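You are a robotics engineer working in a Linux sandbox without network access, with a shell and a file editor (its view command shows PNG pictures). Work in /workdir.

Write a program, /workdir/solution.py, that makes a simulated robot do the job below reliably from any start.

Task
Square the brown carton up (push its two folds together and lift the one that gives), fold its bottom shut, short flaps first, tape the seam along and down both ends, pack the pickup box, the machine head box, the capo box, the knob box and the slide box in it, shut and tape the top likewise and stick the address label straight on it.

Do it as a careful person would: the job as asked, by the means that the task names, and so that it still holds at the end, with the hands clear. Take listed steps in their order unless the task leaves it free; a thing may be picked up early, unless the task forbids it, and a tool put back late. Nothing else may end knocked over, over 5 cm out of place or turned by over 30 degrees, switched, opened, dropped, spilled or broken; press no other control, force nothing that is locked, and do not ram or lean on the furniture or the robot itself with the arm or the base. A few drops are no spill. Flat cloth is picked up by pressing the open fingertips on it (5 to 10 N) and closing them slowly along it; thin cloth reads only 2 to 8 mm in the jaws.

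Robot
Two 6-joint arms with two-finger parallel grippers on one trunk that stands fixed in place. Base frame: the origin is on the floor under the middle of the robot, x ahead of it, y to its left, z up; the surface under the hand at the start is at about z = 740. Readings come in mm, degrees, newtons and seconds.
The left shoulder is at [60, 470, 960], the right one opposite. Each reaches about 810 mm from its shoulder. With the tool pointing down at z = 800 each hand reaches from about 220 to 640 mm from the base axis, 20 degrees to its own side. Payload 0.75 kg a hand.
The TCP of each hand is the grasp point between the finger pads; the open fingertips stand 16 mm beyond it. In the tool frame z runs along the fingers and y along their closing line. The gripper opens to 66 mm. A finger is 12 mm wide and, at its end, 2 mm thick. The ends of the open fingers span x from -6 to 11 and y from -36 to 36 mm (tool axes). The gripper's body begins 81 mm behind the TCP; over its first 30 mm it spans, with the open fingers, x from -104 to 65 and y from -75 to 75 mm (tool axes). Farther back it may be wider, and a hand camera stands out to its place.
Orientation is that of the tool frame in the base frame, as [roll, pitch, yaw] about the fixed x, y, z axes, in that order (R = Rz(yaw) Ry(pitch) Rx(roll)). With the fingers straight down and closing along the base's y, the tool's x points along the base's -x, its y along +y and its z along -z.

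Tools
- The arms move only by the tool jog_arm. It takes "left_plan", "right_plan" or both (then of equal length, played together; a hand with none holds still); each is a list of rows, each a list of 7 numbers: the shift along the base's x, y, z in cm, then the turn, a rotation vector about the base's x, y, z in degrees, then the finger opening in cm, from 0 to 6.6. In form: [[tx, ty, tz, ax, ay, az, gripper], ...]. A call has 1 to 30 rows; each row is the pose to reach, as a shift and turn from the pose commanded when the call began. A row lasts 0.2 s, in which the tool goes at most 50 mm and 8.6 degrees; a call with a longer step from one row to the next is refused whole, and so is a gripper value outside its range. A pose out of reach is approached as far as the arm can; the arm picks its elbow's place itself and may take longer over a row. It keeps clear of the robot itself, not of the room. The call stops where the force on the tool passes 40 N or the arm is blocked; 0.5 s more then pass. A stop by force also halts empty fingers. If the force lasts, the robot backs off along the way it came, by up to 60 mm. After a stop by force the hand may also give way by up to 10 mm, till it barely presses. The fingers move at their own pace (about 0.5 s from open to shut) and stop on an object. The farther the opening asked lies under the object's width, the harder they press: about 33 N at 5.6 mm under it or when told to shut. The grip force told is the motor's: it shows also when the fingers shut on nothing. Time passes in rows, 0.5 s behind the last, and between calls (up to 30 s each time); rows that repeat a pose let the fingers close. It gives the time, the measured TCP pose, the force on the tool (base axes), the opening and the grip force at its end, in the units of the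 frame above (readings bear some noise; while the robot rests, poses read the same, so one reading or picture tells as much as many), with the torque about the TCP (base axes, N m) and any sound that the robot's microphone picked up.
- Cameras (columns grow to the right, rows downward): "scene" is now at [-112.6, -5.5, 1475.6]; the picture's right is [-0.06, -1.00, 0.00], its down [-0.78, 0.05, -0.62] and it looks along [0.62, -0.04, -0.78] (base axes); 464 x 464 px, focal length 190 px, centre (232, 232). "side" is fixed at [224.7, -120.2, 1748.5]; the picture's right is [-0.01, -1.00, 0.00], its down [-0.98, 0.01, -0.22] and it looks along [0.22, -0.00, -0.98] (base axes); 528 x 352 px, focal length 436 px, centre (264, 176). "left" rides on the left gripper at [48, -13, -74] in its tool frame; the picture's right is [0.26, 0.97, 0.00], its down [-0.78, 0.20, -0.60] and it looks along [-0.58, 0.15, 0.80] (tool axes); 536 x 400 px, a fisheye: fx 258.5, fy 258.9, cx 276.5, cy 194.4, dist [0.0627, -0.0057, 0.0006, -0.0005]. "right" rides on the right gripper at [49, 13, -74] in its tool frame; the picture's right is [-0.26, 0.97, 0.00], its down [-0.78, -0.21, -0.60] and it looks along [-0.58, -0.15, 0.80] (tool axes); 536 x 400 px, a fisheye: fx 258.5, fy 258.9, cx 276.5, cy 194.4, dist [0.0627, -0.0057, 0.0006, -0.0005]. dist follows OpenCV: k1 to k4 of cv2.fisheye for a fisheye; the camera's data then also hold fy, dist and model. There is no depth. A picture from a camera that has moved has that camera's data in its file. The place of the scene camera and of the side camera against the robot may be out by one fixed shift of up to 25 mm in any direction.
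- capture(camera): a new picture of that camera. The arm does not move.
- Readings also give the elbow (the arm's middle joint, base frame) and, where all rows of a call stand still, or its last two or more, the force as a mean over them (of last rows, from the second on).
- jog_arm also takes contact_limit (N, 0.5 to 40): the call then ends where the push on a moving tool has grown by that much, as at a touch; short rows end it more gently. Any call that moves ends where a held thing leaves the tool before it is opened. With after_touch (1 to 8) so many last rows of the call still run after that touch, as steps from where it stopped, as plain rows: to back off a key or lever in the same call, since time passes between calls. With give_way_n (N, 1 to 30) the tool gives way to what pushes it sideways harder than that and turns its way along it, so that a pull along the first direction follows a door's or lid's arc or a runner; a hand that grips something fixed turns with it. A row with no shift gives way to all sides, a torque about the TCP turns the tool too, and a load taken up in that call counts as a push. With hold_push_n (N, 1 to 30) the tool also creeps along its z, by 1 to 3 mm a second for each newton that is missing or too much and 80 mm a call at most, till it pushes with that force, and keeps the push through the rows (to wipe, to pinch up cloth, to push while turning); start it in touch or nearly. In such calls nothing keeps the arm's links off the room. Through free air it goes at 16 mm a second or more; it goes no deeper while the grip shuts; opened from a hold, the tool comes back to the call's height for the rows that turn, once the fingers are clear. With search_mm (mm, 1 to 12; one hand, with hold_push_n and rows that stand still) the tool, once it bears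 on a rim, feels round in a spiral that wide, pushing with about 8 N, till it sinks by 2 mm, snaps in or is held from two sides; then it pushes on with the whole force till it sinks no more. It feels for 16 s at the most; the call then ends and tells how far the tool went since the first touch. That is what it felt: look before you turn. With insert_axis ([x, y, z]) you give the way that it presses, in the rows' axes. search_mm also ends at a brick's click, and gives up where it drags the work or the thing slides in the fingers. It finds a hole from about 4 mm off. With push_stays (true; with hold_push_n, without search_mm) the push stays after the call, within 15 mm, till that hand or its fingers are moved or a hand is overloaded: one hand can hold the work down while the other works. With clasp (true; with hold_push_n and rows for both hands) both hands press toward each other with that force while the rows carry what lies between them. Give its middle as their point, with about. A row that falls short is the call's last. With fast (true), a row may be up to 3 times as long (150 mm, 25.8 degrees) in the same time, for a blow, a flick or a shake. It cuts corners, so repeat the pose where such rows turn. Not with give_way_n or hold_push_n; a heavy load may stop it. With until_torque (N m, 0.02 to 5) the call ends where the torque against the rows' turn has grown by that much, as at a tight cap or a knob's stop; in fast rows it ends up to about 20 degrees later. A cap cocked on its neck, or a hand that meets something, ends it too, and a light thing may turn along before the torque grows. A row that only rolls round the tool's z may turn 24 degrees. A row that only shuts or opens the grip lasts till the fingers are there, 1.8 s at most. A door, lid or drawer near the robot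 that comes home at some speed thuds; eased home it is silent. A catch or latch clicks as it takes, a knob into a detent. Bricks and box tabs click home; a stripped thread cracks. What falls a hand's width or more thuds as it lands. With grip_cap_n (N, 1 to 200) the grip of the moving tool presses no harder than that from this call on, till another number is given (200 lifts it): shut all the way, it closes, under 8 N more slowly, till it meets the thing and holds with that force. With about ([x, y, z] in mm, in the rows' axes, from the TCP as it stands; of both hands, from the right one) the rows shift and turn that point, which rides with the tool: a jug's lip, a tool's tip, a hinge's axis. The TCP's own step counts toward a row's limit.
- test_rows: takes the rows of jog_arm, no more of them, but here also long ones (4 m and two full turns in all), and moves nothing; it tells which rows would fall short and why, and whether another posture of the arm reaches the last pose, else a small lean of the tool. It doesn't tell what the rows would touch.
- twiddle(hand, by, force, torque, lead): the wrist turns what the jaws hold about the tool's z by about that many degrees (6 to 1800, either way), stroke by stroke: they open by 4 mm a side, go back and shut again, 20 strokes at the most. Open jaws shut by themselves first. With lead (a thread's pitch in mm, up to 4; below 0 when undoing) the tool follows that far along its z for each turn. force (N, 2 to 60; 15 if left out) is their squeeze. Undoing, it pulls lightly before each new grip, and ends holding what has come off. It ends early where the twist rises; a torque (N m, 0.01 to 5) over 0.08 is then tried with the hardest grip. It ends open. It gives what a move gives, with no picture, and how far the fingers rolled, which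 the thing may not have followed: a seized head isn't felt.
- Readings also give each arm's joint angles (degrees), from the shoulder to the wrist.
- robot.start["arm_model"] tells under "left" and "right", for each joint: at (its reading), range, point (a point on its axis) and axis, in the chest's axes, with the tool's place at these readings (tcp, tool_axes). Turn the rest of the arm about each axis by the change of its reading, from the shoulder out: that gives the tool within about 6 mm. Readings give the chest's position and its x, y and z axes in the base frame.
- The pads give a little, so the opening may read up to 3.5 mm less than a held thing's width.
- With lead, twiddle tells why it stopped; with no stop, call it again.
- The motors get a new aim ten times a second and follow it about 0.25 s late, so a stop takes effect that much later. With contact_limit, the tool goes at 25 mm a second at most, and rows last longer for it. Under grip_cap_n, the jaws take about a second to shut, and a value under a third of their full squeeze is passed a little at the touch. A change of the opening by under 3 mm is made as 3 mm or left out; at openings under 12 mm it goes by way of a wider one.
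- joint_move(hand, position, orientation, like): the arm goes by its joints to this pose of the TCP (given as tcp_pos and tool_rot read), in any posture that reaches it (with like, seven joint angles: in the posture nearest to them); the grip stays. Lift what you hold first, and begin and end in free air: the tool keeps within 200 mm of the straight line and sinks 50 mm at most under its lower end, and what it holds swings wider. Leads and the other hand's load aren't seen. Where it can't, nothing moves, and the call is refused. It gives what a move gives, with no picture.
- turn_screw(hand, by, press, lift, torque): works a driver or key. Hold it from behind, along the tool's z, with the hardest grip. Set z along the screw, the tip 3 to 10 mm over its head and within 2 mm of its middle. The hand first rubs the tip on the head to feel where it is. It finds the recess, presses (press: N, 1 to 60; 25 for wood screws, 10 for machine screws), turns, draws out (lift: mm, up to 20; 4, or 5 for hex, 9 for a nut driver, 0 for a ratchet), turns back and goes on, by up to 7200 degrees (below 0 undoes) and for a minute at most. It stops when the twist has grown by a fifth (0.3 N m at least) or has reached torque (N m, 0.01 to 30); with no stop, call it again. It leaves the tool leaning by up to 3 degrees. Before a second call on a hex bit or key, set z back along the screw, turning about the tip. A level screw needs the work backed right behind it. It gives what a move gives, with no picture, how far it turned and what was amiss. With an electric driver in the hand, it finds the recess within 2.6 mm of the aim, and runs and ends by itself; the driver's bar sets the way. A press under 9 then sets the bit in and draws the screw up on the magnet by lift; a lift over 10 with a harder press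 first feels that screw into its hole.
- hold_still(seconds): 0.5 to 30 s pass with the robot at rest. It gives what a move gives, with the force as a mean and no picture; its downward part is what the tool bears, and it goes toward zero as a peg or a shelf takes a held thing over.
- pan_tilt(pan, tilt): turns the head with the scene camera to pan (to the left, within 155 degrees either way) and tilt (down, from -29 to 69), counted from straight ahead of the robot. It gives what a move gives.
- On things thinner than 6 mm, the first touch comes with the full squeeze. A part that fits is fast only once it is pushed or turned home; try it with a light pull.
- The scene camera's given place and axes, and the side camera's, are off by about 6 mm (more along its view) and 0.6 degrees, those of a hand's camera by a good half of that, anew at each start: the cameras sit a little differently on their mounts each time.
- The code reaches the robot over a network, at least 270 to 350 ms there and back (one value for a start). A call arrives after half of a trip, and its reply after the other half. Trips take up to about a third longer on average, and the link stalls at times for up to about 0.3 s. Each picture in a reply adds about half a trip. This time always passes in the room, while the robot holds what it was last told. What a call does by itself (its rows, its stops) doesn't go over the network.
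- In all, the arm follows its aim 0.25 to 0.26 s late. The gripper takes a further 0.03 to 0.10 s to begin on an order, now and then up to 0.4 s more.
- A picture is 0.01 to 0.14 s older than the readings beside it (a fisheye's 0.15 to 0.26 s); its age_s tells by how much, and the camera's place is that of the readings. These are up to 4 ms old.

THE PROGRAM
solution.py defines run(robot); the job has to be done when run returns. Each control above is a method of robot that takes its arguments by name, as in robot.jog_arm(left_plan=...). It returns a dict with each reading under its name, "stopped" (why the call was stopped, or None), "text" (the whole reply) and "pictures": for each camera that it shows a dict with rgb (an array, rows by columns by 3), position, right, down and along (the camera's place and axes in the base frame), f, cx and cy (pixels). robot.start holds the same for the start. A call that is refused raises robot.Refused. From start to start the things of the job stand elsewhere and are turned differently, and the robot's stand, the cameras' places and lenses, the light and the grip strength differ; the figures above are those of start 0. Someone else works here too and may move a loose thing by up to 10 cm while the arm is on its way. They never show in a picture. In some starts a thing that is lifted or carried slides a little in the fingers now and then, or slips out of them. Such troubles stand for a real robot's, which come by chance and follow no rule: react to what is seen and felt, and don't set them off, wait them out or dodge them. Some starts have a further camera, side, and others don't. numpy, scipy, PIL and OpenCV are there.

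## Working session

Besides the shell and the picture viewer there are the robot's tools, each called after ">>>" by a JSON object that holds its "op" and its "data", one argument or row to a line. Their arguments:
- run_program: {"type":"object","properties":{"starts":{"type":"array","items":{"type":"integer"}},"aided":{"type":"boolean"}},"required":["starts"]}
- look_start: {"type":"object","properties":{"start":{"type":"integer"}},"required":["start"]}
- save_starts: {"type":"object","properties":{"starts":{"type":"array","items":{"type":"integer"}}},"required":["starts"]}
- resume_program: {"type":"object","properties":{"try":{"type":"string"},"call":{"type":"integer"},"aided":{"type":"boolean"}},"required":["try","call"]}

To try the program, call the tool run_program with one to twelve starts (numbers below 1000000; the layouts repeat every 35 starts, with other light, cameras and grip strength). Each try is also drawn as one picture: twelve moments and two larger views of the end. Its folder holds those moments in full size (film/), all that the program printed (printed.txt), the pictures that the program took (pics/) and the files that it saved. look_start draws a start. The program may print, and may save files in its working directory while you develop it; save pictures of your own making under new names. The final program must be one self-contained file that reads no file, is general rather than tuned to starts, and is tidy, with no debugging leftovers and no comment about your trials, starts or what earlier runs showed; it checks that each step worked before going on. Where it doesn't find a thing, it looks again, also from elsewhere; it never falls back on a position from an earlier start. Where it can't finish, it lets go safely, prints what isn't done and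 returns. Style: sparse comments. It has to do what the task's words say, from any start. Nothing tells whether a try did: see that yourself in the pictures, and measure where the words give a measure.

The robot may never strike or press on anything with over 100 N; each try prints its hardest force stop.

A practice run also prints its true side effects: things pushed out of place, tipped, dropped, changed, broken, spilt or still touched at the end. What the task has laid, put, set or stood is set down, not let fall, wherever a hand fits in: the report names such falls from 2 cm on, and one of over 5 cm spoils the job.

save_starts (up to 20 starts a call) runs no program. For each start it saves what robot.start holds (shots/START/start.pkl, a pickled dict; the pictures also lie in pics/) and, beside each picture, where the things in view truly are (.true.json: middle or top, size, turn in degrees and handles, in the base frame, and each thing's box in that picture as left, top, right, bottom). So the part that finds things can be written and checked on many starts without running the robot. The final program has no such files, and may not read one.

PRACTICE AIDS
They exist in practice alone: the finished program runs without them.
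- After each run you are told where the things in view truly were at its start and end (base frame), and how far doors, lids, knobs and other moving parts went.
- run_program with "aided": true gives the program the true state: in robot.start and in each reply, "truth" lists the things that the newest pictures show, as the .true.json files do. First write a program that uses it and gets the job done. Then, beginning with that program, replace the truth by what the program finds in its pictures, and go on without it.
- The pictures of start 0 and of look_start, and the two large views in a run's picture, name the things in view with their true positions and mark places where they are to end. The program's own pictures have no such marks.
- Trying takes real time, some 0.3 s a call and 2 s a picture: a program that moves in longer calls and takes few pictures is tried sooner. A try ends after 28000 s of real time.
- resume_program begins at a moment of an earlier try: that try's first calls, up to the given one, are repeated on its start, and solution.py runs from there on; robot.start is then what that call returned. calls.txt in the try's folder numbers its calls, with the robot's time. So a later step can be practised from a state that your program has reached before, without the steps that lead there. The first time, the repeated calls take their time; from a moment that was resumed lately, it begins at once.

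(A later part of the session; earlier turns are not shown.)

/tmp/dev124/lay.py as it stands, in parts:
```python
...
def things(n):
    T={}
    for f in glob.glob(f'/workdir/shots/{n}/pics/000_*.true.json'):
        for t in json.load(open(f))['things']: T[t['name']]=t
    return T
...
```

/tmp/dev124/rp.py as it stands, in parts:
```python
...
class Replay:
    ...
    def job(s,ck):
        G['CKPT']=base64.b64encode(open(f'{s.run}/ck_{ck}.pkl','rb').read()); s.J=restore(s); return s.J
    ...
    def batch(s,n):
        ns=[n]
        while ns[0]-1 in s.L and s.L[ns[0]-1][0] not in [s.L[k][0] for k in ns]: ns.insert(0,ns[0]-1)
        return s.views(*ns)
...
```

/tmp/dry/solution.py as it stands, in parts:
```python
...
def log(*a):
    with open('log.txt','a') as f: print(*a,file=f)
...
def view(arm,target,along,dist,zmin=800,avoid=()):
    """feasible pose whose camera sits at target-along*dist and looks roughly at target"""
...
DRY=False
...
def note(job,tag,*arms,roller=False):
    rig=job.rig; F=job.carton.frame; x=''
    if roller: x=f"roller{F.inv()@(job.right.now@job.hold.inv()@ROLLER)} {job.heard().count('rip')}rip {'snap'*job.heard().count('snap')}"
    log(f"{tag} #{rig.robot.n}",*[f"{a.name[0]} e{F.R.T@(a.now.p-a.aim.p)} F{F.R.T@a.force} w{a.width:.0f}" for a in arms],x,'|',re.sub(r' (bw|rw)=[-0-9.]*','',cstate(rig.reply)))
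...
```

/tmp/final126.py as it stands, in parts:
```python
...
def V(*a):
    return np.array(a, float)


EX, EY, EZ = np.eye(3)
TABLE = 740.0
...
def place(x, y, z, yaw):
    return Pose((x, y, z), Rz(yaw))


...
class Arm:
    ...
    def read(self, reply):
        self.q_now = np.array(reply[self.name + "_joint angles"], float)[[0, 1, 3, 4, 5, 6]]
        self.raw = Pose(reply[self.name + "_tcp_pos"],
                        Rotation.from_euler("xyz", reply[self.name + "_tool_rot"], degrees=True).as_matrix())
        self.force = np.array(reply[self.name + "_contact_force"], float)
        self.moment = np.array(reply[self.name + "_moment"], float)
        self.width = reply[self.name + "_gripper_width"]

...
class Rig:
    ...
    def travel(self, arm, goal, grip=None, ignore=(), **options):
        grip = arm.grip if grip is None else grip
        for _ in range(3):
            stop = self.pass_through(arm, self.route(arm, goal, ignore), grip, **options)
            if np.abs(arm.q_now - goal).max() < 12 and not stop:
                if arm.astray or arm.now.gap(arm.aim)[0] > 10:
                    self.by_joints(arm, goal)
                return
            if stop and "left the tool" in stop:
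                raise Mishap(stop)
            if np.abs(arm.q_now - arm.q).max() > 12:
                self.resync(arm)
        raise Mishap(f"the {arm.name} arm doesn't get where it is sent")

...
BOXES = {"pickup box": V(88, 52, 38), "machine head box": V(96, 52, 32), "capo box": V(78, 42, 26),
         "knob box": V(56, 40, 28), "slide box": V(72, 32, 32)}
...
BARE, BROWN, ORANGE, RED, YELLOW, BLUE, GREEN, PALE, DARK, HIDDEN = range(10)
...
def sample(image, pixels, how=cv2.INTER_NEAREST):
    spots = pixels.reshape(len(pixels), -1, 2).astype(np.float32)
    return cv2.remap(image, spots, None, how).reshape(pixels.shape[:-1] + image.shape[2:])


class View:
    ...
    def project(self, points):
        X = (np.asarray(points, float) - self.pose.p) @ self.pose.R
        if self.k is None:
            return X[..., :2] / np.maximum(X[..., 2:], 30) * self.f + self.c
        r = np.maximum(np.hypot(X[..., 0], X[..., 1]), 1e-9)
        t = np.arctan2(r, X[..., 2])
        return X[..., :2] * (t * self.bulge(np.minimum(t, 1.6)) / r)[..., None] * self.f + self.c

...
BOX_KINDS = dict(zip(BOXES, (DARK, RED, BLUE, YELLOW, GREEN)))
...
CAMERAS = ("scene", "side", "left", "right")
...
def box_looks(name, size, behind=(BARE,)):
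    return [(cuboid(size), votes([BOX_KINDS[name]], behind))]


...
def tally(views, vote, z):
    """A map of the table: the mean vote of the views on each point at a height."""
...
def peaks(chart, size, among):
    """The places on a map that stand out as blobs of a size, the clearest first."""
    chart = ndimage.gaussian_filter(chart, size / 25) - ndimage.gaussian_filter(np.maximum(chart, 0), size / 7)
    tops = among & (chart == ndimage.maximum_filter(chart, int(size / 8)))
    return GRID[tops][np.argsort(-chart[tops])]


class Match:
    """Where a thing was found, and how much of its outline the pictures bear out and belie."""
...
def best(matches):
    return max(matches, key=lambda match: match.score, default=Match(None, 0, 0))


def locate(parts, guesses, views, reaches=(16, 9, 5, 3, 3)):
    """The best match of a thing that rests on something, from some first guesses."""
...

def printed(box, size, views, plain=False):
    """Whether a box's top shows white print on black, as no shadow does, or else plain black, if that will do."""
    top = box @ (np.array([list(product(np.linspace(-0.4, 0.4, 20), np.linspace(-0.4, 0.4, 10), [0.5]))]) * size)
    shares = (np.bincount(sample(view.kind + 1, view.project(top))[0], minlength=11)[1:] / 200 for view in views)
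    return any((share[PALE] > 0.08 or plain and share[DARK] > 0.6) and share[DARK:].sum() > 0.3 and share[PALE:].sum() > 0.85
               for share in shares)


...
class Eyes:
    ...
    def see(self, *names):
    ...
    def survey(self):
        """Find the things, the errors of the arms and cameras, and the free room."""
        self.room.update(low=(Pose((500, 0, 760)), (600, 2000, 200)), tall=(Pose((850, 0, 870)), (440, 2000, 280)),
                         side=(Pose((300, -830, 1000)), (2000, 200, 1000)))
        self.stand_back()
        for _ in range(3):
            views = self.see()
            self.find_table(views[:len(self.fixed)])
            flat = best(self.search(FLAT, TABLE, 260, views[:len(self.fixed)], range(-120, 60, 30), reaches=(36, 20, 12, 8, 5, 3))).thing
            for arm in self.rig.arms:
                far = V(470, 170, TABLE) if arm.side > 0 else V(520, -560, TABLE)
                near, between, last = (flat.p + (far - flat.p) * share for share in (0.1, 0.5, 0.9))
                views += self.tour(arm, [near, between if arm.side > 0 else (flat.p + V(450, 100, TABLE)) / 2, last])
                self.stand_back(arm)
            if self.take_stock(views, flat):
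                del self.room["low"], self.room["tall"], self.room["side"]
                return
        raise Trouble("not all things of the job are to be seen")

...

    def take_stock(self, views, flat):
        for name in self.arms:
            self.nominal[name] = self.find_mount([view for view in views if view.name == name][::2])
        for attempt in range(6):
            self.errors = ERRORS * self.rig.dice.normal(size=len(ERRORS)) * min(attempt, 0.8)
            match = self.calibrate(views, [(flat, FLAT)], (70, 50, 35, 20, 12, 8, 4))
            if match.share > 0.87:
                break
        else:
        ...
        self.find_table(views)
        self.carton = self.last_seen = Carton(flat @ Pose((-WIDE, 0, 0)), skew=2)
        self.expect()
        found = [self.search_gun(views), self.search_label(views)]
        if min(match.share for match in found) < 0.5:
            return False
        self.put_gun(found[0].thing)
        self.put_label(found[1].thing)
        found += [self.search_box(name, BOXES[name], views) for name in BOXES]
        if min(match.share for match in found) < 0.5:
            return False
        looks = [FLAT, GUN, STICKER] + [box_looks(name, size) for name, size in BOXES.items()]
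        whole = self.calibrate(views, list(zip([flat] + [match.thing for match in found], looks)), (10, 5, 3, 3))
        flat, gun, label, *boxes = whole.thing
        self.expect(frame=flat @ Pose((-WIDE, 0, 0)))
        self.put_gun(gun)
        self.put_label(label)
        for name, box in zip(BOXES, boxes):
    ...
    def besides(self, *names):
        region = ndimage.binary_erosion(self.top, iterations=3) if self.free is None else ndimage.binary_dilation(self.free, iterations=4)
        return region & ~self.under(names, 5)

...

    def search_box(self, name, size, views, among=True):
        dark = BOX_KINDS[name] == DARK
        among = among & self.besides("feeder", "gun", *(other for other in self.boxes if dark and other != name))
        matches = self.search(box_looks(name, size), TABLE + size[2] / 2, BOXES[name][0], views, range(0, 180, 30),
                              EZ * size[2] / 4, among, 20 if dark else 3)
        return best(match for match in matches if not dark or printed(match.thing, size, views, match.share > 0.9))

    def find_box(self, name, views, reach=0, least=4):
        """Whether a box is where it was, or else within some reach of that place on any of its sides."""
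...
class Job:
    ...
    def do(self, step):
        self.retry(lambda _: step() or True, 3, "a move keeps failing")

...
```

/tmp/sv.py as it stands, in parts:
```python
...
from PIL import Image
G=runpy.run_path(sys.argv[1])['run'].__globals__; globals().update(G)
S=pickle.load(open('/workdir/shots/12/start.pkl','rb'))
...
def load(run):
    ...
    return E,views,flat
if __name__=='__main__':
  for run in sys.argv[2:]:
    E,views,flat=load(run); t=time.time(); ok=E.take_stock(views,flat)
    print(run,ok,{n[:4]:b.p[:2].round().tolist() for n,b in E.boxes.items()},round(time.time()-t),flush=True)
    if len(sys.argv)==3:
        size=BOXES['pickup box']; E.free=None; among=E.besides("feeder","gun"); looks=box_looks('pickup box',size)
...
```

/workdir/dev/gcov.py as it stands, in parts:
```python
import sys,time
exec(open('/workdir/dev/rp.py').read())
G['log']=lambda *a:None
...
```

```bash
cd /workdir && sed -i "s/^if __name__=='__main__':/if len(sys.argv)>2:/" /tmp/sv.py && sed -i "s/globals().update(G)/globals().update(G); import sys,time,glob,json/" /tmp/sv.py && timeout 120 python3 /tmp/sv.py /tmp/final126.py 126_start222
```

```text
126_start222 True {'pick': [277.0, 274.0], 'mach': [416.0, 297.0], 'capo': [383.0, 151.0], 'knob': [496.0, 98.0], 'slid': [584.0, 51.0]} 14
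[[430.0, 450.0], [605.0, -770.0], [405.0, -765.0], [420.0, 620.0], [715.0, -760.0], [315.0, -755.0], [280.0, 255.0], [555.0, 445.0], [555.0, 565.0], [555.0, 640.0], [450.0, -510.0], [745.0, 65.0], [760.0, -265.0], [780.0, -170.0], [415.0, -235.0], [700.0, -200.0], [700.0, -145.0], [440.0, -45.0], [365.0, -140.0], [430.0, -335.0], [485.0, -170.0], [515.0, -295.0], [780.0, -85.0], [415.0, 290.0], [380.0, 150.0], [495.0, 95.0]]
    [436. 465.] -3 0.49 False
    [ 599. -788.] -15 0.34 True
    [ 373. -804.] 8 0.55 True
    [418. 563.] -34 0.3 True
    [ 725. -807.] 13 0.62 True
    [ 292. -804.] 11 0.56 True
    [277. 274.] 141 0.88 True
    [558. 459.] 32 0.72 True
    [558. 549.] 5 0.54 True
    [561. 646.] -9 0.38 False
    [ 479. -520.] 44 0.76 False
    [735.  65.] -10 0.14 True
    [ 744. -259.] 14 0.67 True
    [ 780. -170.] -2 0.0 True
    [ 428. -299.] 2 0.53 False
    [ 742. -243.] 0 0.49 True
    [ 714. -151.] -29 0.02 False
    [453. -13.] -91 0.28 False
    [ 365. -140.] -3 0.0 False
    [ 452. -349.] -62 0.17 False
true [277. 274. 759.] 163.34600167408945 21.912651279660196 True
[ 150. -950.    0.] (150, 330, 3)
```

```bash
cd /workdir && python3 - <<'E'
import json,glob,numpy as np
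for p in sorted(glob.glob('runs/126_start222/pics/*_left.json')):
    n=int(p.split('/')[-1][:3])
    if 70<n<235 or 480<n<560: print(n,np.round(json.load(open(p))['position']).astype(int).tolist(),end='  ')
E
cat >> /tmp/sv.py <<'E'
E
cat > /tmp/sv2.py <<'E'
import sys; sys.argv=sys.argv[:2]
exec(open('/tmp/sv.py').read())
E,views,flat=load('126_start222'); 
size=BOXES['pickup box']; looks=box_looks('pickup box',size)
E.take_stock(views,flat); E.free=None
rng=np.random.default_rng(1); e0=E.errors.copy()
for k in range(10):
    sub=[v for i,v in enumerate(views) if i<4 or rng.random()<0.85]
    chart=tally(sub,looks[0][1],TABLE+size[2]*.75); P=peaks(chart,size[0],E.top&E.besides("feeder","gun"))[:20,:2]
    near=[p.tolist() for p in P if np.linalg.norm(p-V(280,274))<90]
    m=E.search_box('pickup box',size,sub); print(near,m.thing.p[:2].round(),round(m.score),round(m.share,2),flush=True)
E
timeout 100 python3 /tmp/sv2.py /tmp/final126.py
```

```text
75 [336, 240, 1095]  79 [336, 240, 1096]  88 [358, 217, 906]  92 [356, 219, 854]  96 [349, 210, 954]  106 [414, 105, 927]  110 [413, 105, 873]  117 [326, 323, 905]  125 [330, 322, 906]  133 [449, 116, 922]  140 [450, 115, 871]  147 [317, 445, 910]  154 [320, 448, 914]  159 [506, 44, 895]  172 [456, 80, 894]  177 [479, 36, 916]  181 [479, 36, 862]  193 [210, 388, 898]  203 [210, 385, 899]  209 [337, 234, 1088]  228 [336, 236, 1087]  232 [336, 236, 1087]  481 [335, 237, 1088]  485 [335, 237, 1088]  498 [334, 238, 1091]  502 [334, 238, 1091]  516 [335, 236, 1088]  520 [335, 237, 1088]  525 [577, 386, 922]  532 [580, 382, 870]  541 [527, 236, 1076]  547 [455, 338, 1087]  554 [334, 235, 1089]  [[280.0, 255.0]] [277. 274.] 135 0.89
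[[280.0, 250.0]] [277. 274.] 127 0.87
[[280.0, 250.0]] [277. 274.] 142 0.88
[[280.0, 250.0]] [277. 274.] 135 0.87
[[280.0, 250.0]] [277. 274.] 121 0.86
[[280.0, 255.0]] [277. 274.] 141 0.88
[[280.0, 255.0]] [277. 274.] 141 0.88
[[280.0, 255.0]] [277. 274.] 126 0.86
[[280.0, 255.0]] [277. 274.] 126 0.86
[[275.0, 255.0]] [558. 459.] 32 0.72
```

```bash
cd /workdir && cp -r dev /tmp/dev126 && cat > /tmp/p.py <<'E'
exec(open('/tmp/ed.py').read())
sub('eyes.py','''def printed(box, size, views, plain=False):
    """Whether a box's top shows white print on black, as no shadow does, or else plain black, if that will do."""
    top = box @ (np.array([list(product(np.linspace(-0.4, 0.4, 20), np.linspace(-0.4, 0.4, 10), [0.5]))]) * size)
''','''def over_top(box, size):
    return box @ (np.array([list(product(np.linspace(-0.4, 0.4, 20), np.linspace(-0.4, 0.4, 10), [0.5]))]) * size)


def wooden(box, size, views):
    """Whether the hands' cameras see the reddish brown of dark wood where a box's black top would be."""
    pixels = [(view, view.project(over_top(box, size))) for view in views if view.name in CAMERAS[2:]]
    dark = [colour for view, at in pixels for colour in sample(view.colour, at)[sample(view.kind + 1, at) == DARK + 1]]
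    return len(dark) > 80 and np.median([(r - g) / (r + g + b) for r, g, b in dark]) > 0.09


def printed(box, size, views, plain=False):
    """Whether a box's top shows white print on black, as no shadow does, or else plain black, if that will do."""
    top = over_top(box, size)
''')
sub('eyes.py','''    def search_box(self, name, size, views, among=True):
''','''    def search_box(self, name, size, views, among=True, reaches=(16, 9, 5, 3, 3)):
''')
sub('eyes.py','''                              EZ * size[2] / 4, among, 20 if dark else 3)
        return best(match for match in matches if not dark or printed(match.thing, size, views, match.share > 0.9))
''','''                              EZ * size[2] / 4, among, 20 if dark else 3, reaches)
        return best(match for match in matches
                    if not dark or printed(match.thing, size, views, match.share > 0.9) and not wooden(match.thing, size, views))

    def spot_box(self, name, views, least):
        """The first sight of a box. A black one has to match by some score, as there are other dark things."""
        for reaches in ((16, 9, 5, 3, 3), (26, 16, 9, 5, 3, 3), (36, 24, 16, 9, 5, 3, 3)):
            match = self.search_box(name, BOXES[name], views, reaches=reaches)
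            if BOX_KINDS[name] != DARK or match.score > least:
                return match
        return Match(None, 0, 0)
''')
sub('eyes.py','''        found += [self.search_box(name, BOXES[name], views) for name in BOXES]
''','''        found += [self.spot_box(name, views, least) for name in BOXES]
''')
sub('eyes.py','    def take_stock(self, views, flat):','    def take_stock(self, views, flat, least):')
sub('eyes.py','''        for _ in range(3):
            views = self.see()
''','''        for least in (80, 70, 40):
            views = self.see()
''')
sub('eyes.py','if self.take_stock(views, flat):','if self.take_stock(views, flat, least):')
E
python3 /tmp/p.py && grep -n "^CAMERAS" dev/*.py && python3 dev/tidy.py && cp solution.py /tmp/new.py && cp /tmp/final126.py solution.py && diff /tmp/final126.py /tmp/new.py | grep -c . 
cat > /tmp/sv2.py <<'E'
import sys; sys.argv=sys.argv[:2]
exec(open('/tmp/sv.py').read())
E,views,flat=load('126_start222'); 
size=BOXES['pickup box']; looks=box_looks('pickup box',size)
print(E.take_stock(views,flat,80),E.boxes['pickup box'].p); E.free=None
rng=np.random.default_rng(1)
for k in range(22):
    sub=[v for i,v in enumerate(views) if i<4 or rng.random()<(0.85 if k<10 else 0.6)]
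    if k<9: continue
    if k>15: sub=[v for v in sub if v.name!='side']
    a=E.search_box('pickup box',size,sub); m=E.spot_box('pickup box',sub,80) if a.score<=80 else a
    f=lambda m:(None if m.thing is None else m.thing.p[:2].round().tolist(),round(m.score),round(m.share,2))
    print(k,len(sub),f(a),f(m),flush=True)
E
sed -i 's/ok=E.take_stock(views,flat)/ok=E.take_stock(views,flat,80)/; s/for n,b in E.boxes.items()}/for n,b in E.boxes.items() if n[0]=="p"},E.boxes and round(E.search_box("pickup box",BOXES["pickup box"],views).score)/; s/if len(sys.argv)==3:/if 0:/' /tmp/sv.py
(OMP_NUM_THREADS=1 timeout 130 python3 /tmp/sv2.py /tmp/new.py > /tmp/r1.txt 2>&1 &
OMP_NUM_THREADS=1 timeout 130 python3 /tmp/sv.py /tmp/new.py 126_start247 126_start238 126_start244 126_start236 126_start211 126_start213 126_start226 126_start228 126_start231 > /tmp/r2.txt 2>&1; wait); cat /tmp/r1.txt /tmp/r2.txt
```

```text
dev/eyes.py:16:CAMERAS = ("scene", "side", "left", "right")
unused defs ['run']
unused attrs set()
2618 lines, longest 142
51
True [277.29975266 273.80445887 759.        ]
9 19 ([261.0, 255.0], 19, np.float64(0.57)) (None, 0, 0.0)
10 14 ([278.0, 274.0], 80, np.float64(0.87)) ([278.0, 274.0], 82, np.float64(0.88))
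11 13 ([277.0, 273.0], 72, np.float64(0.86)) (None, 0, 0.0)
12 18 ([277.0, 274.0], 123, np.float64(0.87)) ([277.0, 274.0], 123, np.float64(0.87))
13 14 ([277.0, 274.0], 110, np.float64(0.89)) ([277.0, 274.0], 110, np.float64(0.89))
14 17 ([277.0, 274.0], 101, np.float64(0.9)) ([277.0, 274.0], 101, np.float64(0.9))
15 14 ([277.0, 274.0], 94, np.float64(0.86)) ([277.0, 274.0], 94, np.float64(0.86))
16 15 ([729.0, -806.0], 17, np.float64(0.68)) (None, 0, 0.0)
17 15 ([277.0, 274.0], 82, np.float64(0.86)) ([277.0, 274.0], 82, np.float64(0.86))
18 14 ([278.0, 274.0], 116, np.float64(0.9)) ([278.0, 274.0], 116, np.float64(0.9))
19 18 ([261.0, 255.0], 17, np.float64(0.56)) (None, 0, 0.0)
20 13 ([277.0, 274.0], 111, np.float64(0.87)) ([277.0, 274.0], 111, np.float64(0.87))
21 13 ([277.0, 274.0], 103, np.float64(0.87)) ([277.0, 274.0], 103, np.float64(0.87))
126_start247 False {} {} 6
126_start238 True {'pick': [353.0, 133.0]} 194 16
126_start244 True {'pick': [419.0, 5.0]} 443 16
126_start236 True {'pick': [300.0, 51.0]} 234 17
126_start211 False {} {} 6
126_start213 True {'pick': [336.0, 24.0]} 245 17
126_start226 True {'pick': [341.0, 171.0]} 183 18
126_start228 False {} {} 6
126_start231 False {} {} 5
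```

```bash
cd /workdir && cat > /tmp/p.py <<'E'
exec(open('/tmp/ed.py').read())
sub('eyes.py','views, among=True, reaches=(16, 9, 5, 3, 3)):\n        dark','views, among=True, shift=0):\n        dark')
sub('eyes.py','EZ * size[2] / 4, among, 20 if dark else 3, reaches)','V(shift, 0, size[2] / 4), among, 20 if dark else 3)')
sub('eyes.py','''        for reaches in ((16, 9, 5, 3, 3), (26, 16, 9, 5, 3, 3), (36, 24, 16, 9, 5, 3, 3)):
            match = self.search_box(name, BOXES[name], views, reaches=reaches)
''','''        for shift in (0, 20, -20):
            match = self.search_box(name, BOXES[name], views, shift=shift)
''')
sub('eyes.py','(80, 70, 40)','(70, 60, 35)')
E
python3 /tmp/p.py && python3 dev/tidy.py && cp solution.py /tmp/new.py && cp /tmp/final126.py solution.py && diff /tmp/final126.py /tmp/new.py
sed -i 's/if k<9: continue/if k not in (9,11,16,19): continue/; s/sub,80) if a.score<=80/sub,70) if a.score<=70/' /tmp/sv2.py
sed 's/ok=E.take_stock(views,flat,80)/ok=E.take_stock(views,flat)/' /tmp/sv.py > /tmp/sv0.py
cat > /tmp/red2.py <<'E'
# later looks: does the wood test ever reject the true box?
import sys,time
exec(open('/workdir/dev/rp.py').read())
src=open('/tmp/new.py').read(); exec(src[src.index('def over_top'):src.index('def printed')])
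n=bad=0; worst=[]
for name in sys.argv[1:]:
  for ck in (2,4,6,8):
    try:
        R=Replay(name); J=R.job(ck); E=J.eyes
        if 'pickup box' not in E.boxes: continue
        import pickle; call=pickle.load(open(f'{R.run}/ck_{ck}.pkl','rb'))
        for k in [k for k in sorted(R.L) if k>call and R.L[k][0]=='right'][:1]:
            views=R.batch(k); m=locate(box_looks('pickup box',E.sizes['pickup box']),[E.boxes['pickup box']],views)
            if m.share>0.6: n+=1; bad+=bool(wooden(m.thing,E.sizes['pickup box'],views))
    except Exception as e: print(name,ck,repr(e))
print('looks',n,'rejected',bad)
E
(OMP_NUM_THREADS=1 timeout 100 python3 /tmp/sv2.py /tmp/new.py > /tmp/r1.txt 2>&1 &
(OMP_NUM_THREADS=1 timeout 30 python3 /tmp/sv0.py /tmp/final126.py 126_start247 126_start211; OMP_NUM_THREADS=1 timeout 60 python3 /tmp/red2.py $(cd runs; ls -d 120_* 119_start16* 118_start13*)) > /tmp/r2.txt 2>&1; wait); cat /tmp/r1.txt /tmp/r2.txt | tail -20
```

```text
unused defs ['run']
unused attrs set()
2618 lines, longest 142
921a922,932
> def over_top(box, size):
>     return box @ (np.array([list(product(np.linspace(-0.4, 0.4, 20), np.linspace(-0.4, 0.4, 10), [0.5]))]) * size)
> 
> 
> def wooden(box, size, views):
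>     """Whether the hands' cameras see the reddish brown of dark wood where a box's black top would be."""
>     pixels = [(view, view.project(over_top(box, size))) for view in views if view.name in CAMERAS[2:]]
>     dark = [colour for view, at in pixels for colour in sample(view.colour, at)[sample(view.kind + 1, at) == DARK + 1]]
>     return len(dark) > 80 and np.median([(r - g) / (r + g + b) for r, g, b in dark]) > 0.09
> 
> 
924c935
<     top = box @ (np.array([list(product(np.linspace(-0.4, 0.4, 20), np.linspace(-0.4, 0.4, 10), [0.5]))]) * size)
---
>     top = over_top(box, size)
1029c1040
<         for _ in range(3):
---
>         for least in (70, 60, 35):
1038c1049
<             if self.take_stock(views, flat):
---
>             if self.take_stock(views, flat, least):
1099c1110
<     def take_stock(self, views, flat):
---
>     def take_stock(self, views, flat, least):
1118c1129
<         found += [self.search_box(name, BOXES[name], views) for name in BOXES]
---
>         found += [self.spot_box(name, views, least) for name in BOXES]
1233c1244
<     def search_box(self, name, size, views, among=True):
---
>     def search_box(self, name, size, views, among=True, shift=0):
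1237,1238c1248,1258
<                               EZ * size[2] / 4, among, 20 if dark else 3)
<         return best(match for match in matches if not dark or printed(match.thing, size, views, match.share > 0.9))
---
>                               V(shift, 0, size[2] / 4), among, 20 if dark else 3)
>         return best(match for match in matches
>                     if not dark or printed(match.thing, size, views, match.share > 0.9) and not wooden(match.thing, size, views))
> 
>     def spot_box(self, name, views, least):
>         """The first sight of a box. A black one has to match by some score, as there are other dark things."""
>         for shift in (0, 20, -20):
>             match = self.search_box(name, BOXES[name], views, shift=shift)
>             if BOX_KINDS[name] != DARK or match.score > least:
>                 return match
>         return Match(None, 0, 0)
True [277.29975266 273.80445887 759.        ]
9 19 ([261.0, 255.0], 19, np.float64(0.57)) ([277.0, 274.0], 106, np.float64(0.87))
11 13 ([277.0, 273.0], 72, np.float64(0.86)) ([277.0, 273.0], 72, np.float64(0.86))
16 15 ([729.0, -806.0], 17, np.float64(0.68)) ([277.0, 274.0], 75, np.float64(0.83))
19 18 ([261.0, 255.0], 17, np.float64(0.56)) ([277.0, 274.0], 96, np.float64(0.84))
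126_start247 False {} {} 6
126_start211 False {} {} 5
120_start181 2 FileNotFoundError(2, 'No such file or directory')
120_start181 4 FileNotFoundError(2, 'No such file or directory')
120_start181 6 FileNotFoundError(2, 'No such file or directory')
120_start181 8 FileNotFoundError(2, 'No such file or directory')
looks 88 rejected 7
```

```bash
cd /workdir && python3 - <<'E'
s=open('/tmp/red2.py').read()
s=s.replace("            if m.share>0.6: n+=1; bad+=bool(wooden(m.thing,E.sizes['pickup box'],views))",
"""            if m.share>0.6:
                n+=1
                if wooden(m.thing,E.sizes['pickup box'],views):
                    bad+=1; out=[]
                    for v in views:
                        at=v.project(over_top(m.thing,E.sizes['pickup box'])); kk=sample(v.kind+1,at); c=sample(v.colour,at)[kk==DARK+1]
                        out.append((v.name[:2],np.bincount(kk[0],minlength=11)[[BROWN+1,PALE+1,DARK+1,HIDDEN+1]].tolist(),round(float(np.median((c[:,0]-c[:,1])/c.sum(1))),3) if len(c) else None))
                    print(name,ck,k,round(m.score),out)""")
open('/tmp/red2.py','w').write(s)
E
OMP_NUM_THREADS=1 timeout 60 python3 /tmp/red2.py $(cd runs; ls -d 120_* 119_start16* 118_start13*) | grep -v FileNot
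```

```text
118_start138 4 554 26 [('sc', [0, 117, 82, 0], 0.079), ('si', [1, 100, 97, 2], 0.064), ('le', [0, 0, 0, 0], None), ('ri', [14, 0, 186, 0], 0.216)]
119_start164 4 385 23 [('sc', [0, 110, 90, 0], 0.067), ('si', [0, 112, 88, 0], 0.068), ('le', [0, 0, 0, 0], None), ('ri', [25, 0, 175, 0], 0.216)]
120_start180 4 359 17 [('sc', [0, 90, 110, 0], 0.067), ('si', [0, 92, 108, 0], 0.072), ('le', [0, 0, 0, 0], None), ('ri', [70, 0, 130, 0], 0.211)]
120_start183 4 393 7 [('sc', [2, 131, 67, 0], 0.074), ('si', [0, 69, 32, 99], 0.076), ('le', [0, 0, 0, 0], None), ('ri', [13, 0, 187, 0], 0.217)]
120_start187 4 330 16 [('sc', [0, 73, 127, 0], 0.092), ('si', [0, 97, 92, 11], 0.057), ('le', [0, 0, 0, 0], None), ('ri', [44, 0, 156, 0], 0.22)]
120_start188 4 330 27 [('sc', [0, 76, 124, 0], 0.059), ('si', [0, 77, 123, 0], 0.056), ('le', [0, 0, 0, 0], None), ('ri', [24, 0, 176, 0], 0.244)]
120_start212 4 411 16 [('sc', [0, 109, 88, 0], 0.064), ('si', [0, 81, 114, 5], 0.063), ('le', [0, 0, 0, 0], None), ('ri', [70, 0, 130, 0], 0.236)]
looks 88 rejected 7
```

```bash
cd /workdir && cat > /tmp/p.py <<'E'
exec(open('/tmp/ed.py').read())
sub('eyes.py','''    return len(dark) > 80 and np.median([(r - g) / (r + g + b) for r, g, b in dark]) > 0.09
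''','''    # Redder still is the shaded side of the carton, which may hide the box.
    reds = [red for red in ((r - g) / (r + g + b) for r, g, b in dark) if red < 0.15]
    return len(reds) > 80 and np.median(reds) > 0.09
''')
E
python3 /tmp/p.py && python3 dev/tidy.py && cp solution.py /tmp/new.py && cp /tmp/final126.py solution.py
cat > /tmp/sv3.py <<'E'
import sys; sys.argv=sys.argv[:2]
exec(open('/tmp/sv.py').read())
for run in ('126_start222','126_start226'):
    E,views,flat=load(run); size=BOXES['pickup box']
    print(run,E.take_stock(views,flat,70),E.boxes['pickup box'].p.round(),'true wooden',wooden(E.boxes['pickup box'],size,views))
    if '222' in run: print('neck wooden',wooden(place(558,459,TABLE+19,90),size,views), E.find_box('pickup box',views[:4],160), E.find_box('capo box',views[:4],np.inf), E.search_box('pickup box',size,views[:2]).thing.p.round())
E
(OMP_NUM_THREADS=1 timeout 70 python3 /tmp/sv3.py /tmp/new.py > /tmp/r1.txt 2>&1 &
OMP_NUM_THREADS=1 timeout 60 python3 /tmp/red2.py $(cd runs; ls -d 120_* 119_start1[4-7]* 118_start1[34]*) | grep -v FileNot > /tmp/r2.txt 2>&1; wait); cat /tmp/r1.txt /tmp/r2.txt; python3 -m pyflakes /tmp/new.py 2>&1 | head; python3 -c "
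used={*range(35),36,40,44,45,47,50,55,57}
print([ (n,n%35) for n in (257,258,260,262,264,267,270,273,275,277,279,281)])"
```

```text
unused defs ['run']
unused attrs set()
2620 lines, longest 142
126_start222 True [277. 274. 759.] true wooden False
neck wooden True True True [278. 276. 759.]
126_start226 True [341. 171. 759.] true wooden False
looks 128 rejected 0
python3.13: No module named pyflakes
[(257, 12), (258, 13), (260, 15), (262, 17), (264, 19), (267, 22), (270, 25), (273, 28), (275, 30), (277, 32), (279, 34), (281, 1)]
```

```bash
cd /workdir && cp /tmp/new.py solution.py && cp /tmp/new.py /tmp/final127.py && python3 -m py_compile solution.py && grep -c "log(\|DRY\|note(" solution.py
```

```text
1
```

>>> {"op": "run_program", "data": {
  "starts": [257,258,260,262,264,267,270,273,275,277,279,281]
}}

```text
start 257: the program ran to its end; ended at 2155 s after 1199 calls; force stops 0; side effects: none; picture: runs/127_start257/film.png
truly, at the start (base frame, mm): brown carton middle [386.0, -117.0, 742.0], turned -71.0 degrees; pickup box middle [283.0, 275.0, 759.0], turned -86.0 degrees; brown carton inside top [344.0, -132.0, 823.0], turned -71.0 degrees; machine head box middle [421.0, 298.0, 756.0], turned 48.0 degrees; capo box middle [388.0, 152.0, 753.0], turned 116.0 degrees; knob box middle [500.0, 97.0, 754.0], turned 130.0 degrees; slide box middle [589.0, 50.0, 756.0], turned 34.0 degrees; address label middle [528.0, 229.0, 815.0], turned -87.0 degrees; label feeder middle [554.0, 231.0, 777.0], turned -87.0 degrees; brown carton left wall middle [373.0, -79.0, 748.0], turned to 2.0 degrees (shut 90.0, open 0.0); brown carton front bottom flap middle [300.0, -147.0, 742.0], turned to 0.0 degrees (shut 90.0, open 0.0);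 brown carton back wall middle [439.0, -268.0, 751.0], turned to 178.0 degrees (shut 90.0, open 0.0); brown carton left bottom flap middle [290.0, -108.0, 748.0], turned to 0.0 degrees (shut 90.0, open 0.0); brown carton back bottom flap middle [353.0, -298.0, 751.0], turned to 0.0 degrees (shut 90.0, open 0.0); brown carton front top flap middle [472.0, -86.0, 742.0], turned to 0.0 degrees (shut 90.0, open 0.0); brown carton left top flap middle [455.0, -50.0, 748.0], turned to 0.0 degrees (shut 90.0, open 0.0)
truly, at the end (base frame, mm): brown carton middle [443.0, -133.0, 792.0], turned -53.0 degrees; address label middle [349.0, -212.0, 845.0], turned -142.0 degrees; brown carton right top flap middle [427.0, -251.0, 839.0], turned to 89.9 degrees (shut 90.0, open 0.0); brown carton left top flap middle [332.0, -119.0, 839.0], turned to 89.9 degrees (shut 90.0, open 0.0); label feeder middle [555.0, 230.0, 777.0], turned -87.0 degrees; red tape gun middle [476.0, -506.0, 769.0], turned 9.0 degrees; brown carton back top flap middle [349.0, -212.0, 843.0], turned to 90.2 degrees (shut 90.0, open 0.0); brown carton left wall middle [306.0, -88.0, 792.0], turned to 87.6 degrees (shut 90.0, open 0.0); brown carton right wall middle [453.0, -282.0, 792.0], turned to 87.6 degrees (shut 90.0, open 0.0); brown carton front top flap middle [411.0, -158.0, 843.0], turned to 90.1 degrees (shut 90.0, open 0.0); brown carton back wall middle [316.0, -237.0, 792.0], turned to 92.4 degrees (shut 90.0, open 0.0)
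truly, parts that move: brown carton left wall turns from 90 (shut) to 0 (open) degrees: 2 at the start, 2 to 94.7 on the way, 87.6 at the end; brown carton front bottom flap turns from 90 (shut) to 0 (open) degrees: 0 at the start, -3.7 to 90.3 on the way, 90 at the end; brown carton back wall turns from 90 (shut) to 0 (open) degrees: 178 at the start, 85.3 to 178 on the way, 92.4 at the end; brown carton left bottom flap turns from 90 (shut) to 0 (open) degrees: 0 at the start, 0 to 94.3 on the way, 89.7 at the end; brown carton back bottom flap turns from 90 (shut) to 0 (open) degrees: 0 at the start, -4.1 to 90.3 on the way, 90 at the end; brown carton front top flap turns from 90 (shut) to 0 (open) degrees: 0 at the start, -41.4 to 90.3 on the way, 90.1 at the end; brown carton left top flap turns from 90 (shut) to 0 (open) degrees: 0 at the start, 0 to 90.2 on the way, 89.9 at the end; brown carton back top flap turns from 90 (shut) to 0 (open) degrees: 0 at the start, -34.4 to 90.3 on the way, 90.2 at the end
trying again: the carton has fallen flat
trying again: the tape gun has shifted in the fingers
The carton is packed, taped and labelled.

start 258: the program ran to its end; ended at 1855 s after 1012 calls; force stops 0; side effects: none; picture: runs/127_start258/film.png
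truly, at the start (base frame, mm): brown carton middle [469.0, -227.0, 742.0], turned -80.0 degrees; pickup box middle [351.0, 77.0, 759.0], turned -50.0 degrees; brown carton inside top [425.0, -235.0, 823.0], turned -80.0 degrees; machine head box middle [483.0, 89.0, 756.0], turned 179.0 degrees; capo box middle [464.0, 222.0, 753.0], turned -45.0 degrees; knob box middle [445.0, -37.0, 754.0], turned 57.0 degrees; slide box middle [669.0, -123.0, 756.0], turned -25.0 degrees; address label middle [609.0, 91.0, 815.0], turned -121.0 degrees; brown carton front bottom flap middle [379.0, -242.0, 742.0], turned to 0.0 degrees (shut 90.0, open 0.0); brown carton left bottom flap middle [376.0, -202.0, 748.0], turned to 0.0 degrees (shut 90.0, open 0.0); brown carton back bottom flap middle [406.0, -400.0, 751.0], turned to 0.0 degrees (shut 90.0, open 0.0); brown carton left wall middle [462.0, -187.0, 748.0], turned to 2.0 degrees (shut 90.0, open 0.0); brown carton back wall middle [496.0, -385.0, 751.0], turned to 178.0 degrees (shut 90.0, open 0.0); brown carton left top flap middle [548.0, -173.0, 748.0], turned to 0.0 degrees (shut 90.0, open 0.0); brown carton front top flap middle [559.0, -212.0, 742.0], turned to 0.0 degrees (shut 90.0, open 0.0); label feeder middle [631.0, 78.0, 777.0], turned -121.0 degrees
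truly, at the end (base frame, mm): brown carton middle [457.0, -124.0, 792.0], turned -55.0 degrees; address label middle [359.0, -200.0, 845.0], turned -144.0 degrees; brown carton left top flap middle [346.0, -107.0, 839.0], turned to 89.9 degrees (shut 90.0, open 0.0); brown carton right top flap middle [438.0, -241.0, 839.0], turned to 90.0 degrees (shut 90.0, open 0.0); brown carton left wall middle [321.0, -75.0, 792.0], turned to 87.6 degrees (shut 90.0, open 0.0); brown carton back top flap middle [360.0, -200.0, 843.0], turned to 90.2 degrees (shut 90.0, open 0.0); brown carton right wall middle [462.0, -273.0, 792.0], turned to 87.6 degrees (shut 90.0, open 0.0); brown carton front top flap middle [423.0, -147.0, 843.0], turned to 90.1 degrees (shut 90.0, open 0.0); brown carton back wall middle [327.0, -224.0, 792.0], turned to 92.4 degrees (shut 90.0, open 0.0); red tape gun middle [511.0, -613.0, 769.0], turned -6.0 degrees; label feeder middle [631.0, 78.0, 777.0], turned -121.0 degrees
truly, parts that move: brown carton front bottom flap turns from 90 (shut) to 0 (open) degrees: 0 at the start, -3.2 to 90.4 on the way, 90 at the end; brown carton left bottom flap turns from 90 (shut) to 0 (open) degrees: 0 at the start, 0 to 92.9 on the way, 89.7 at the end; brown carton back bottom flap turns from 90 (shut) to 0 (open) degrees: 0 at the start, -3.6 to 90.3 on the way, 90 at the end; brown carton left wall turns from 90 (shut) to 0 (open) degrees: 2 at the start, 2 to 91.5 on the way, 87.6 at the end; brown carton back wall turns from 90 (shut) to 0 (open) degrees: 178 at the start, 88.5 to 178 on the way, 92.4 at the end; brown carton left top flap turns from 90 (shut) to 0 (open) degrees: 0 at the start, 0 to 92.8 on the way, 89.9 at the end; brown carton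 front top flap turns from 90 (shut) to 0 (open) degrees: 0 at the start, -39.8 to 90.3 on the way, 90.1 at the end; brown carton back top flap turns from 90 (shut) to 0 (open) degrees: 0 at the start, -40.2 to 90.6 on the way, 90.2 at the end
The carton is packed, taped and labelled.

start 260: the program ran to its end; ended at 1983 s after 1082 calls; force stops 0; side effects: none; picture: runs/127_start260/film.png
truly, at the start (base frame, mm): brown carton middle [502.0, -230.0, 742.0], turned -90.0 degrees; pickup box middle [359.0, 172.0, 759.0], turned 71.0 degrees; brown carton inside top [458.0, -230.0, 823.0], turned -90.0 degrees; machine head box middle [445.0, 130.0, 756.0], turned -93.0 degrees; capo box middle [330.0, -47.0, 753.0], turned -119.0 degrees; knob box middle [487.0, -22.0, 754.0], turned -151.0 degrees; slide box middle [619.0, -41.0, 756.0], turned 165.0 degrees; address label middle [570.0, 120.0, 815.0], turned -90.0 degrees; brown carton back bottom flap middle [410.0, -390.0, 751.0], turned to 0.0 degrees (shut 90.0, open 0.0); brown carton front bottom flap middle [411.0, -230.0, 742.0], turned to 0.0 degrees (shut 90.0, open 0.0); brown carton left bottom flap middle [415.0, -190.0, 748.0], turned to 0.0 degrees (shut 90.0, open 0.0); brown carton back wall middle [501.0, -390.0, 751.0], turned to 178.0 degrees (shut 90.0, open 0.0); label feeder middle [596.0, 120.0, 777.0], turned -90.0 degrees; brown carton left wall middle [502.0, -190.0, 748.0], turned to 2.0 degrees (shut 90.0, open 0.0); brown carton back top flap middle [592.0, -391.0, 751.0], turned to 0.0 degrees (shut 90.0, open 0.0); brown carton front top flap middle [593.0, -231.0, 742.0], turned to 0.0 degrees (shut 90.0, open 0.0)
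truly, at the end (base frame, mm): brown carton middle [443.0, -138.0, 792.0], turned -54.0 degrees; address label middle [348.0, -214.0, 845.0], turned -143.0 degrees; brown carton right top flap middle [426.0, -256.0, 839.0], turned to 89.9 degrees (shut 90.0, open 0.0); brown carton left top flap middle [332.0, -123.0, 839.0], turned to 89.9 degrees (shut 90.0, open 0.0); brown carton back top flap middle [348.0, -217.0, 843.0], turned to 90.2 degrees (shut 90.0, open 0.0); brown carton left wall middle [307.0, -92.0, 792.0], turned to 87.6 degrees (shut 90.0, open 0.0); brown carton right wall middle [451.0, -288.0, 792.0], turned to 87.6 degrees (shut 90.0, open 0.0); label feeder middle [596.0, 120.0, 777.0], turned -90.0 degrees; red tape gun middle [501.0, -600.0, 769.0], turned 12.0 degrees; brown carton back wall middle [315.0, -241.0, 792.0], turned to 92.4 degrees (shut 90.0, open 0.0); brown carton front top flap middle [410.0, -163.0, 843.0], turned to 90.1 degrees (shut 90.0, open 0.0)
truly, parts that move: brown carton back bottom flap turns from 90 (shut) to 0 (open) degrees: 0 at the start, -2 to 90.3 on the way, 90 at the end; brown carton front bottom flap turns from 90 (shut) to 0 (open) degrees: 0 at the start, -3.1 to 90.4 on the way, 90 at the end; brown carton left bottom flap turns from 90 (shut) to 0 (open) degrees: 0 at the start, 0 to 95.2 on the way, 89.7 at the end; brown carton back wall turns from 90 (shut) to 0 (open) degrees: 178 at the start, 87.7 to 178 on the way, 92.4 at the end; brown carton left wall turns from 90 (shut) to 0 (open) degrees: 2 at the start, 2 to 92.3 on the way, 87.6 at the end; brown carton back top flap turns from 90 (shut) to 0 (open) degrees: 0 at the start, -36.2 to 90.5 on the way, 90.2 at the end; brown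 carton front top flap turns from 90 (shut) to 0 (open) degrees: 0 at the start, -42.3 to 90.3 on the way, 90.1 at the end; brown carton right bottom flap turns from 90 (shut) to 0 (open) degrees: -0 at the start, -0 to 91.1 on the way, 89.7 at the end
The carton is packed, taped and labelled.

start 262: the program ran to its end; ended at 888 s after 505 calls; force stops 0; side effects: none; picture: runs/127_start262/film.png
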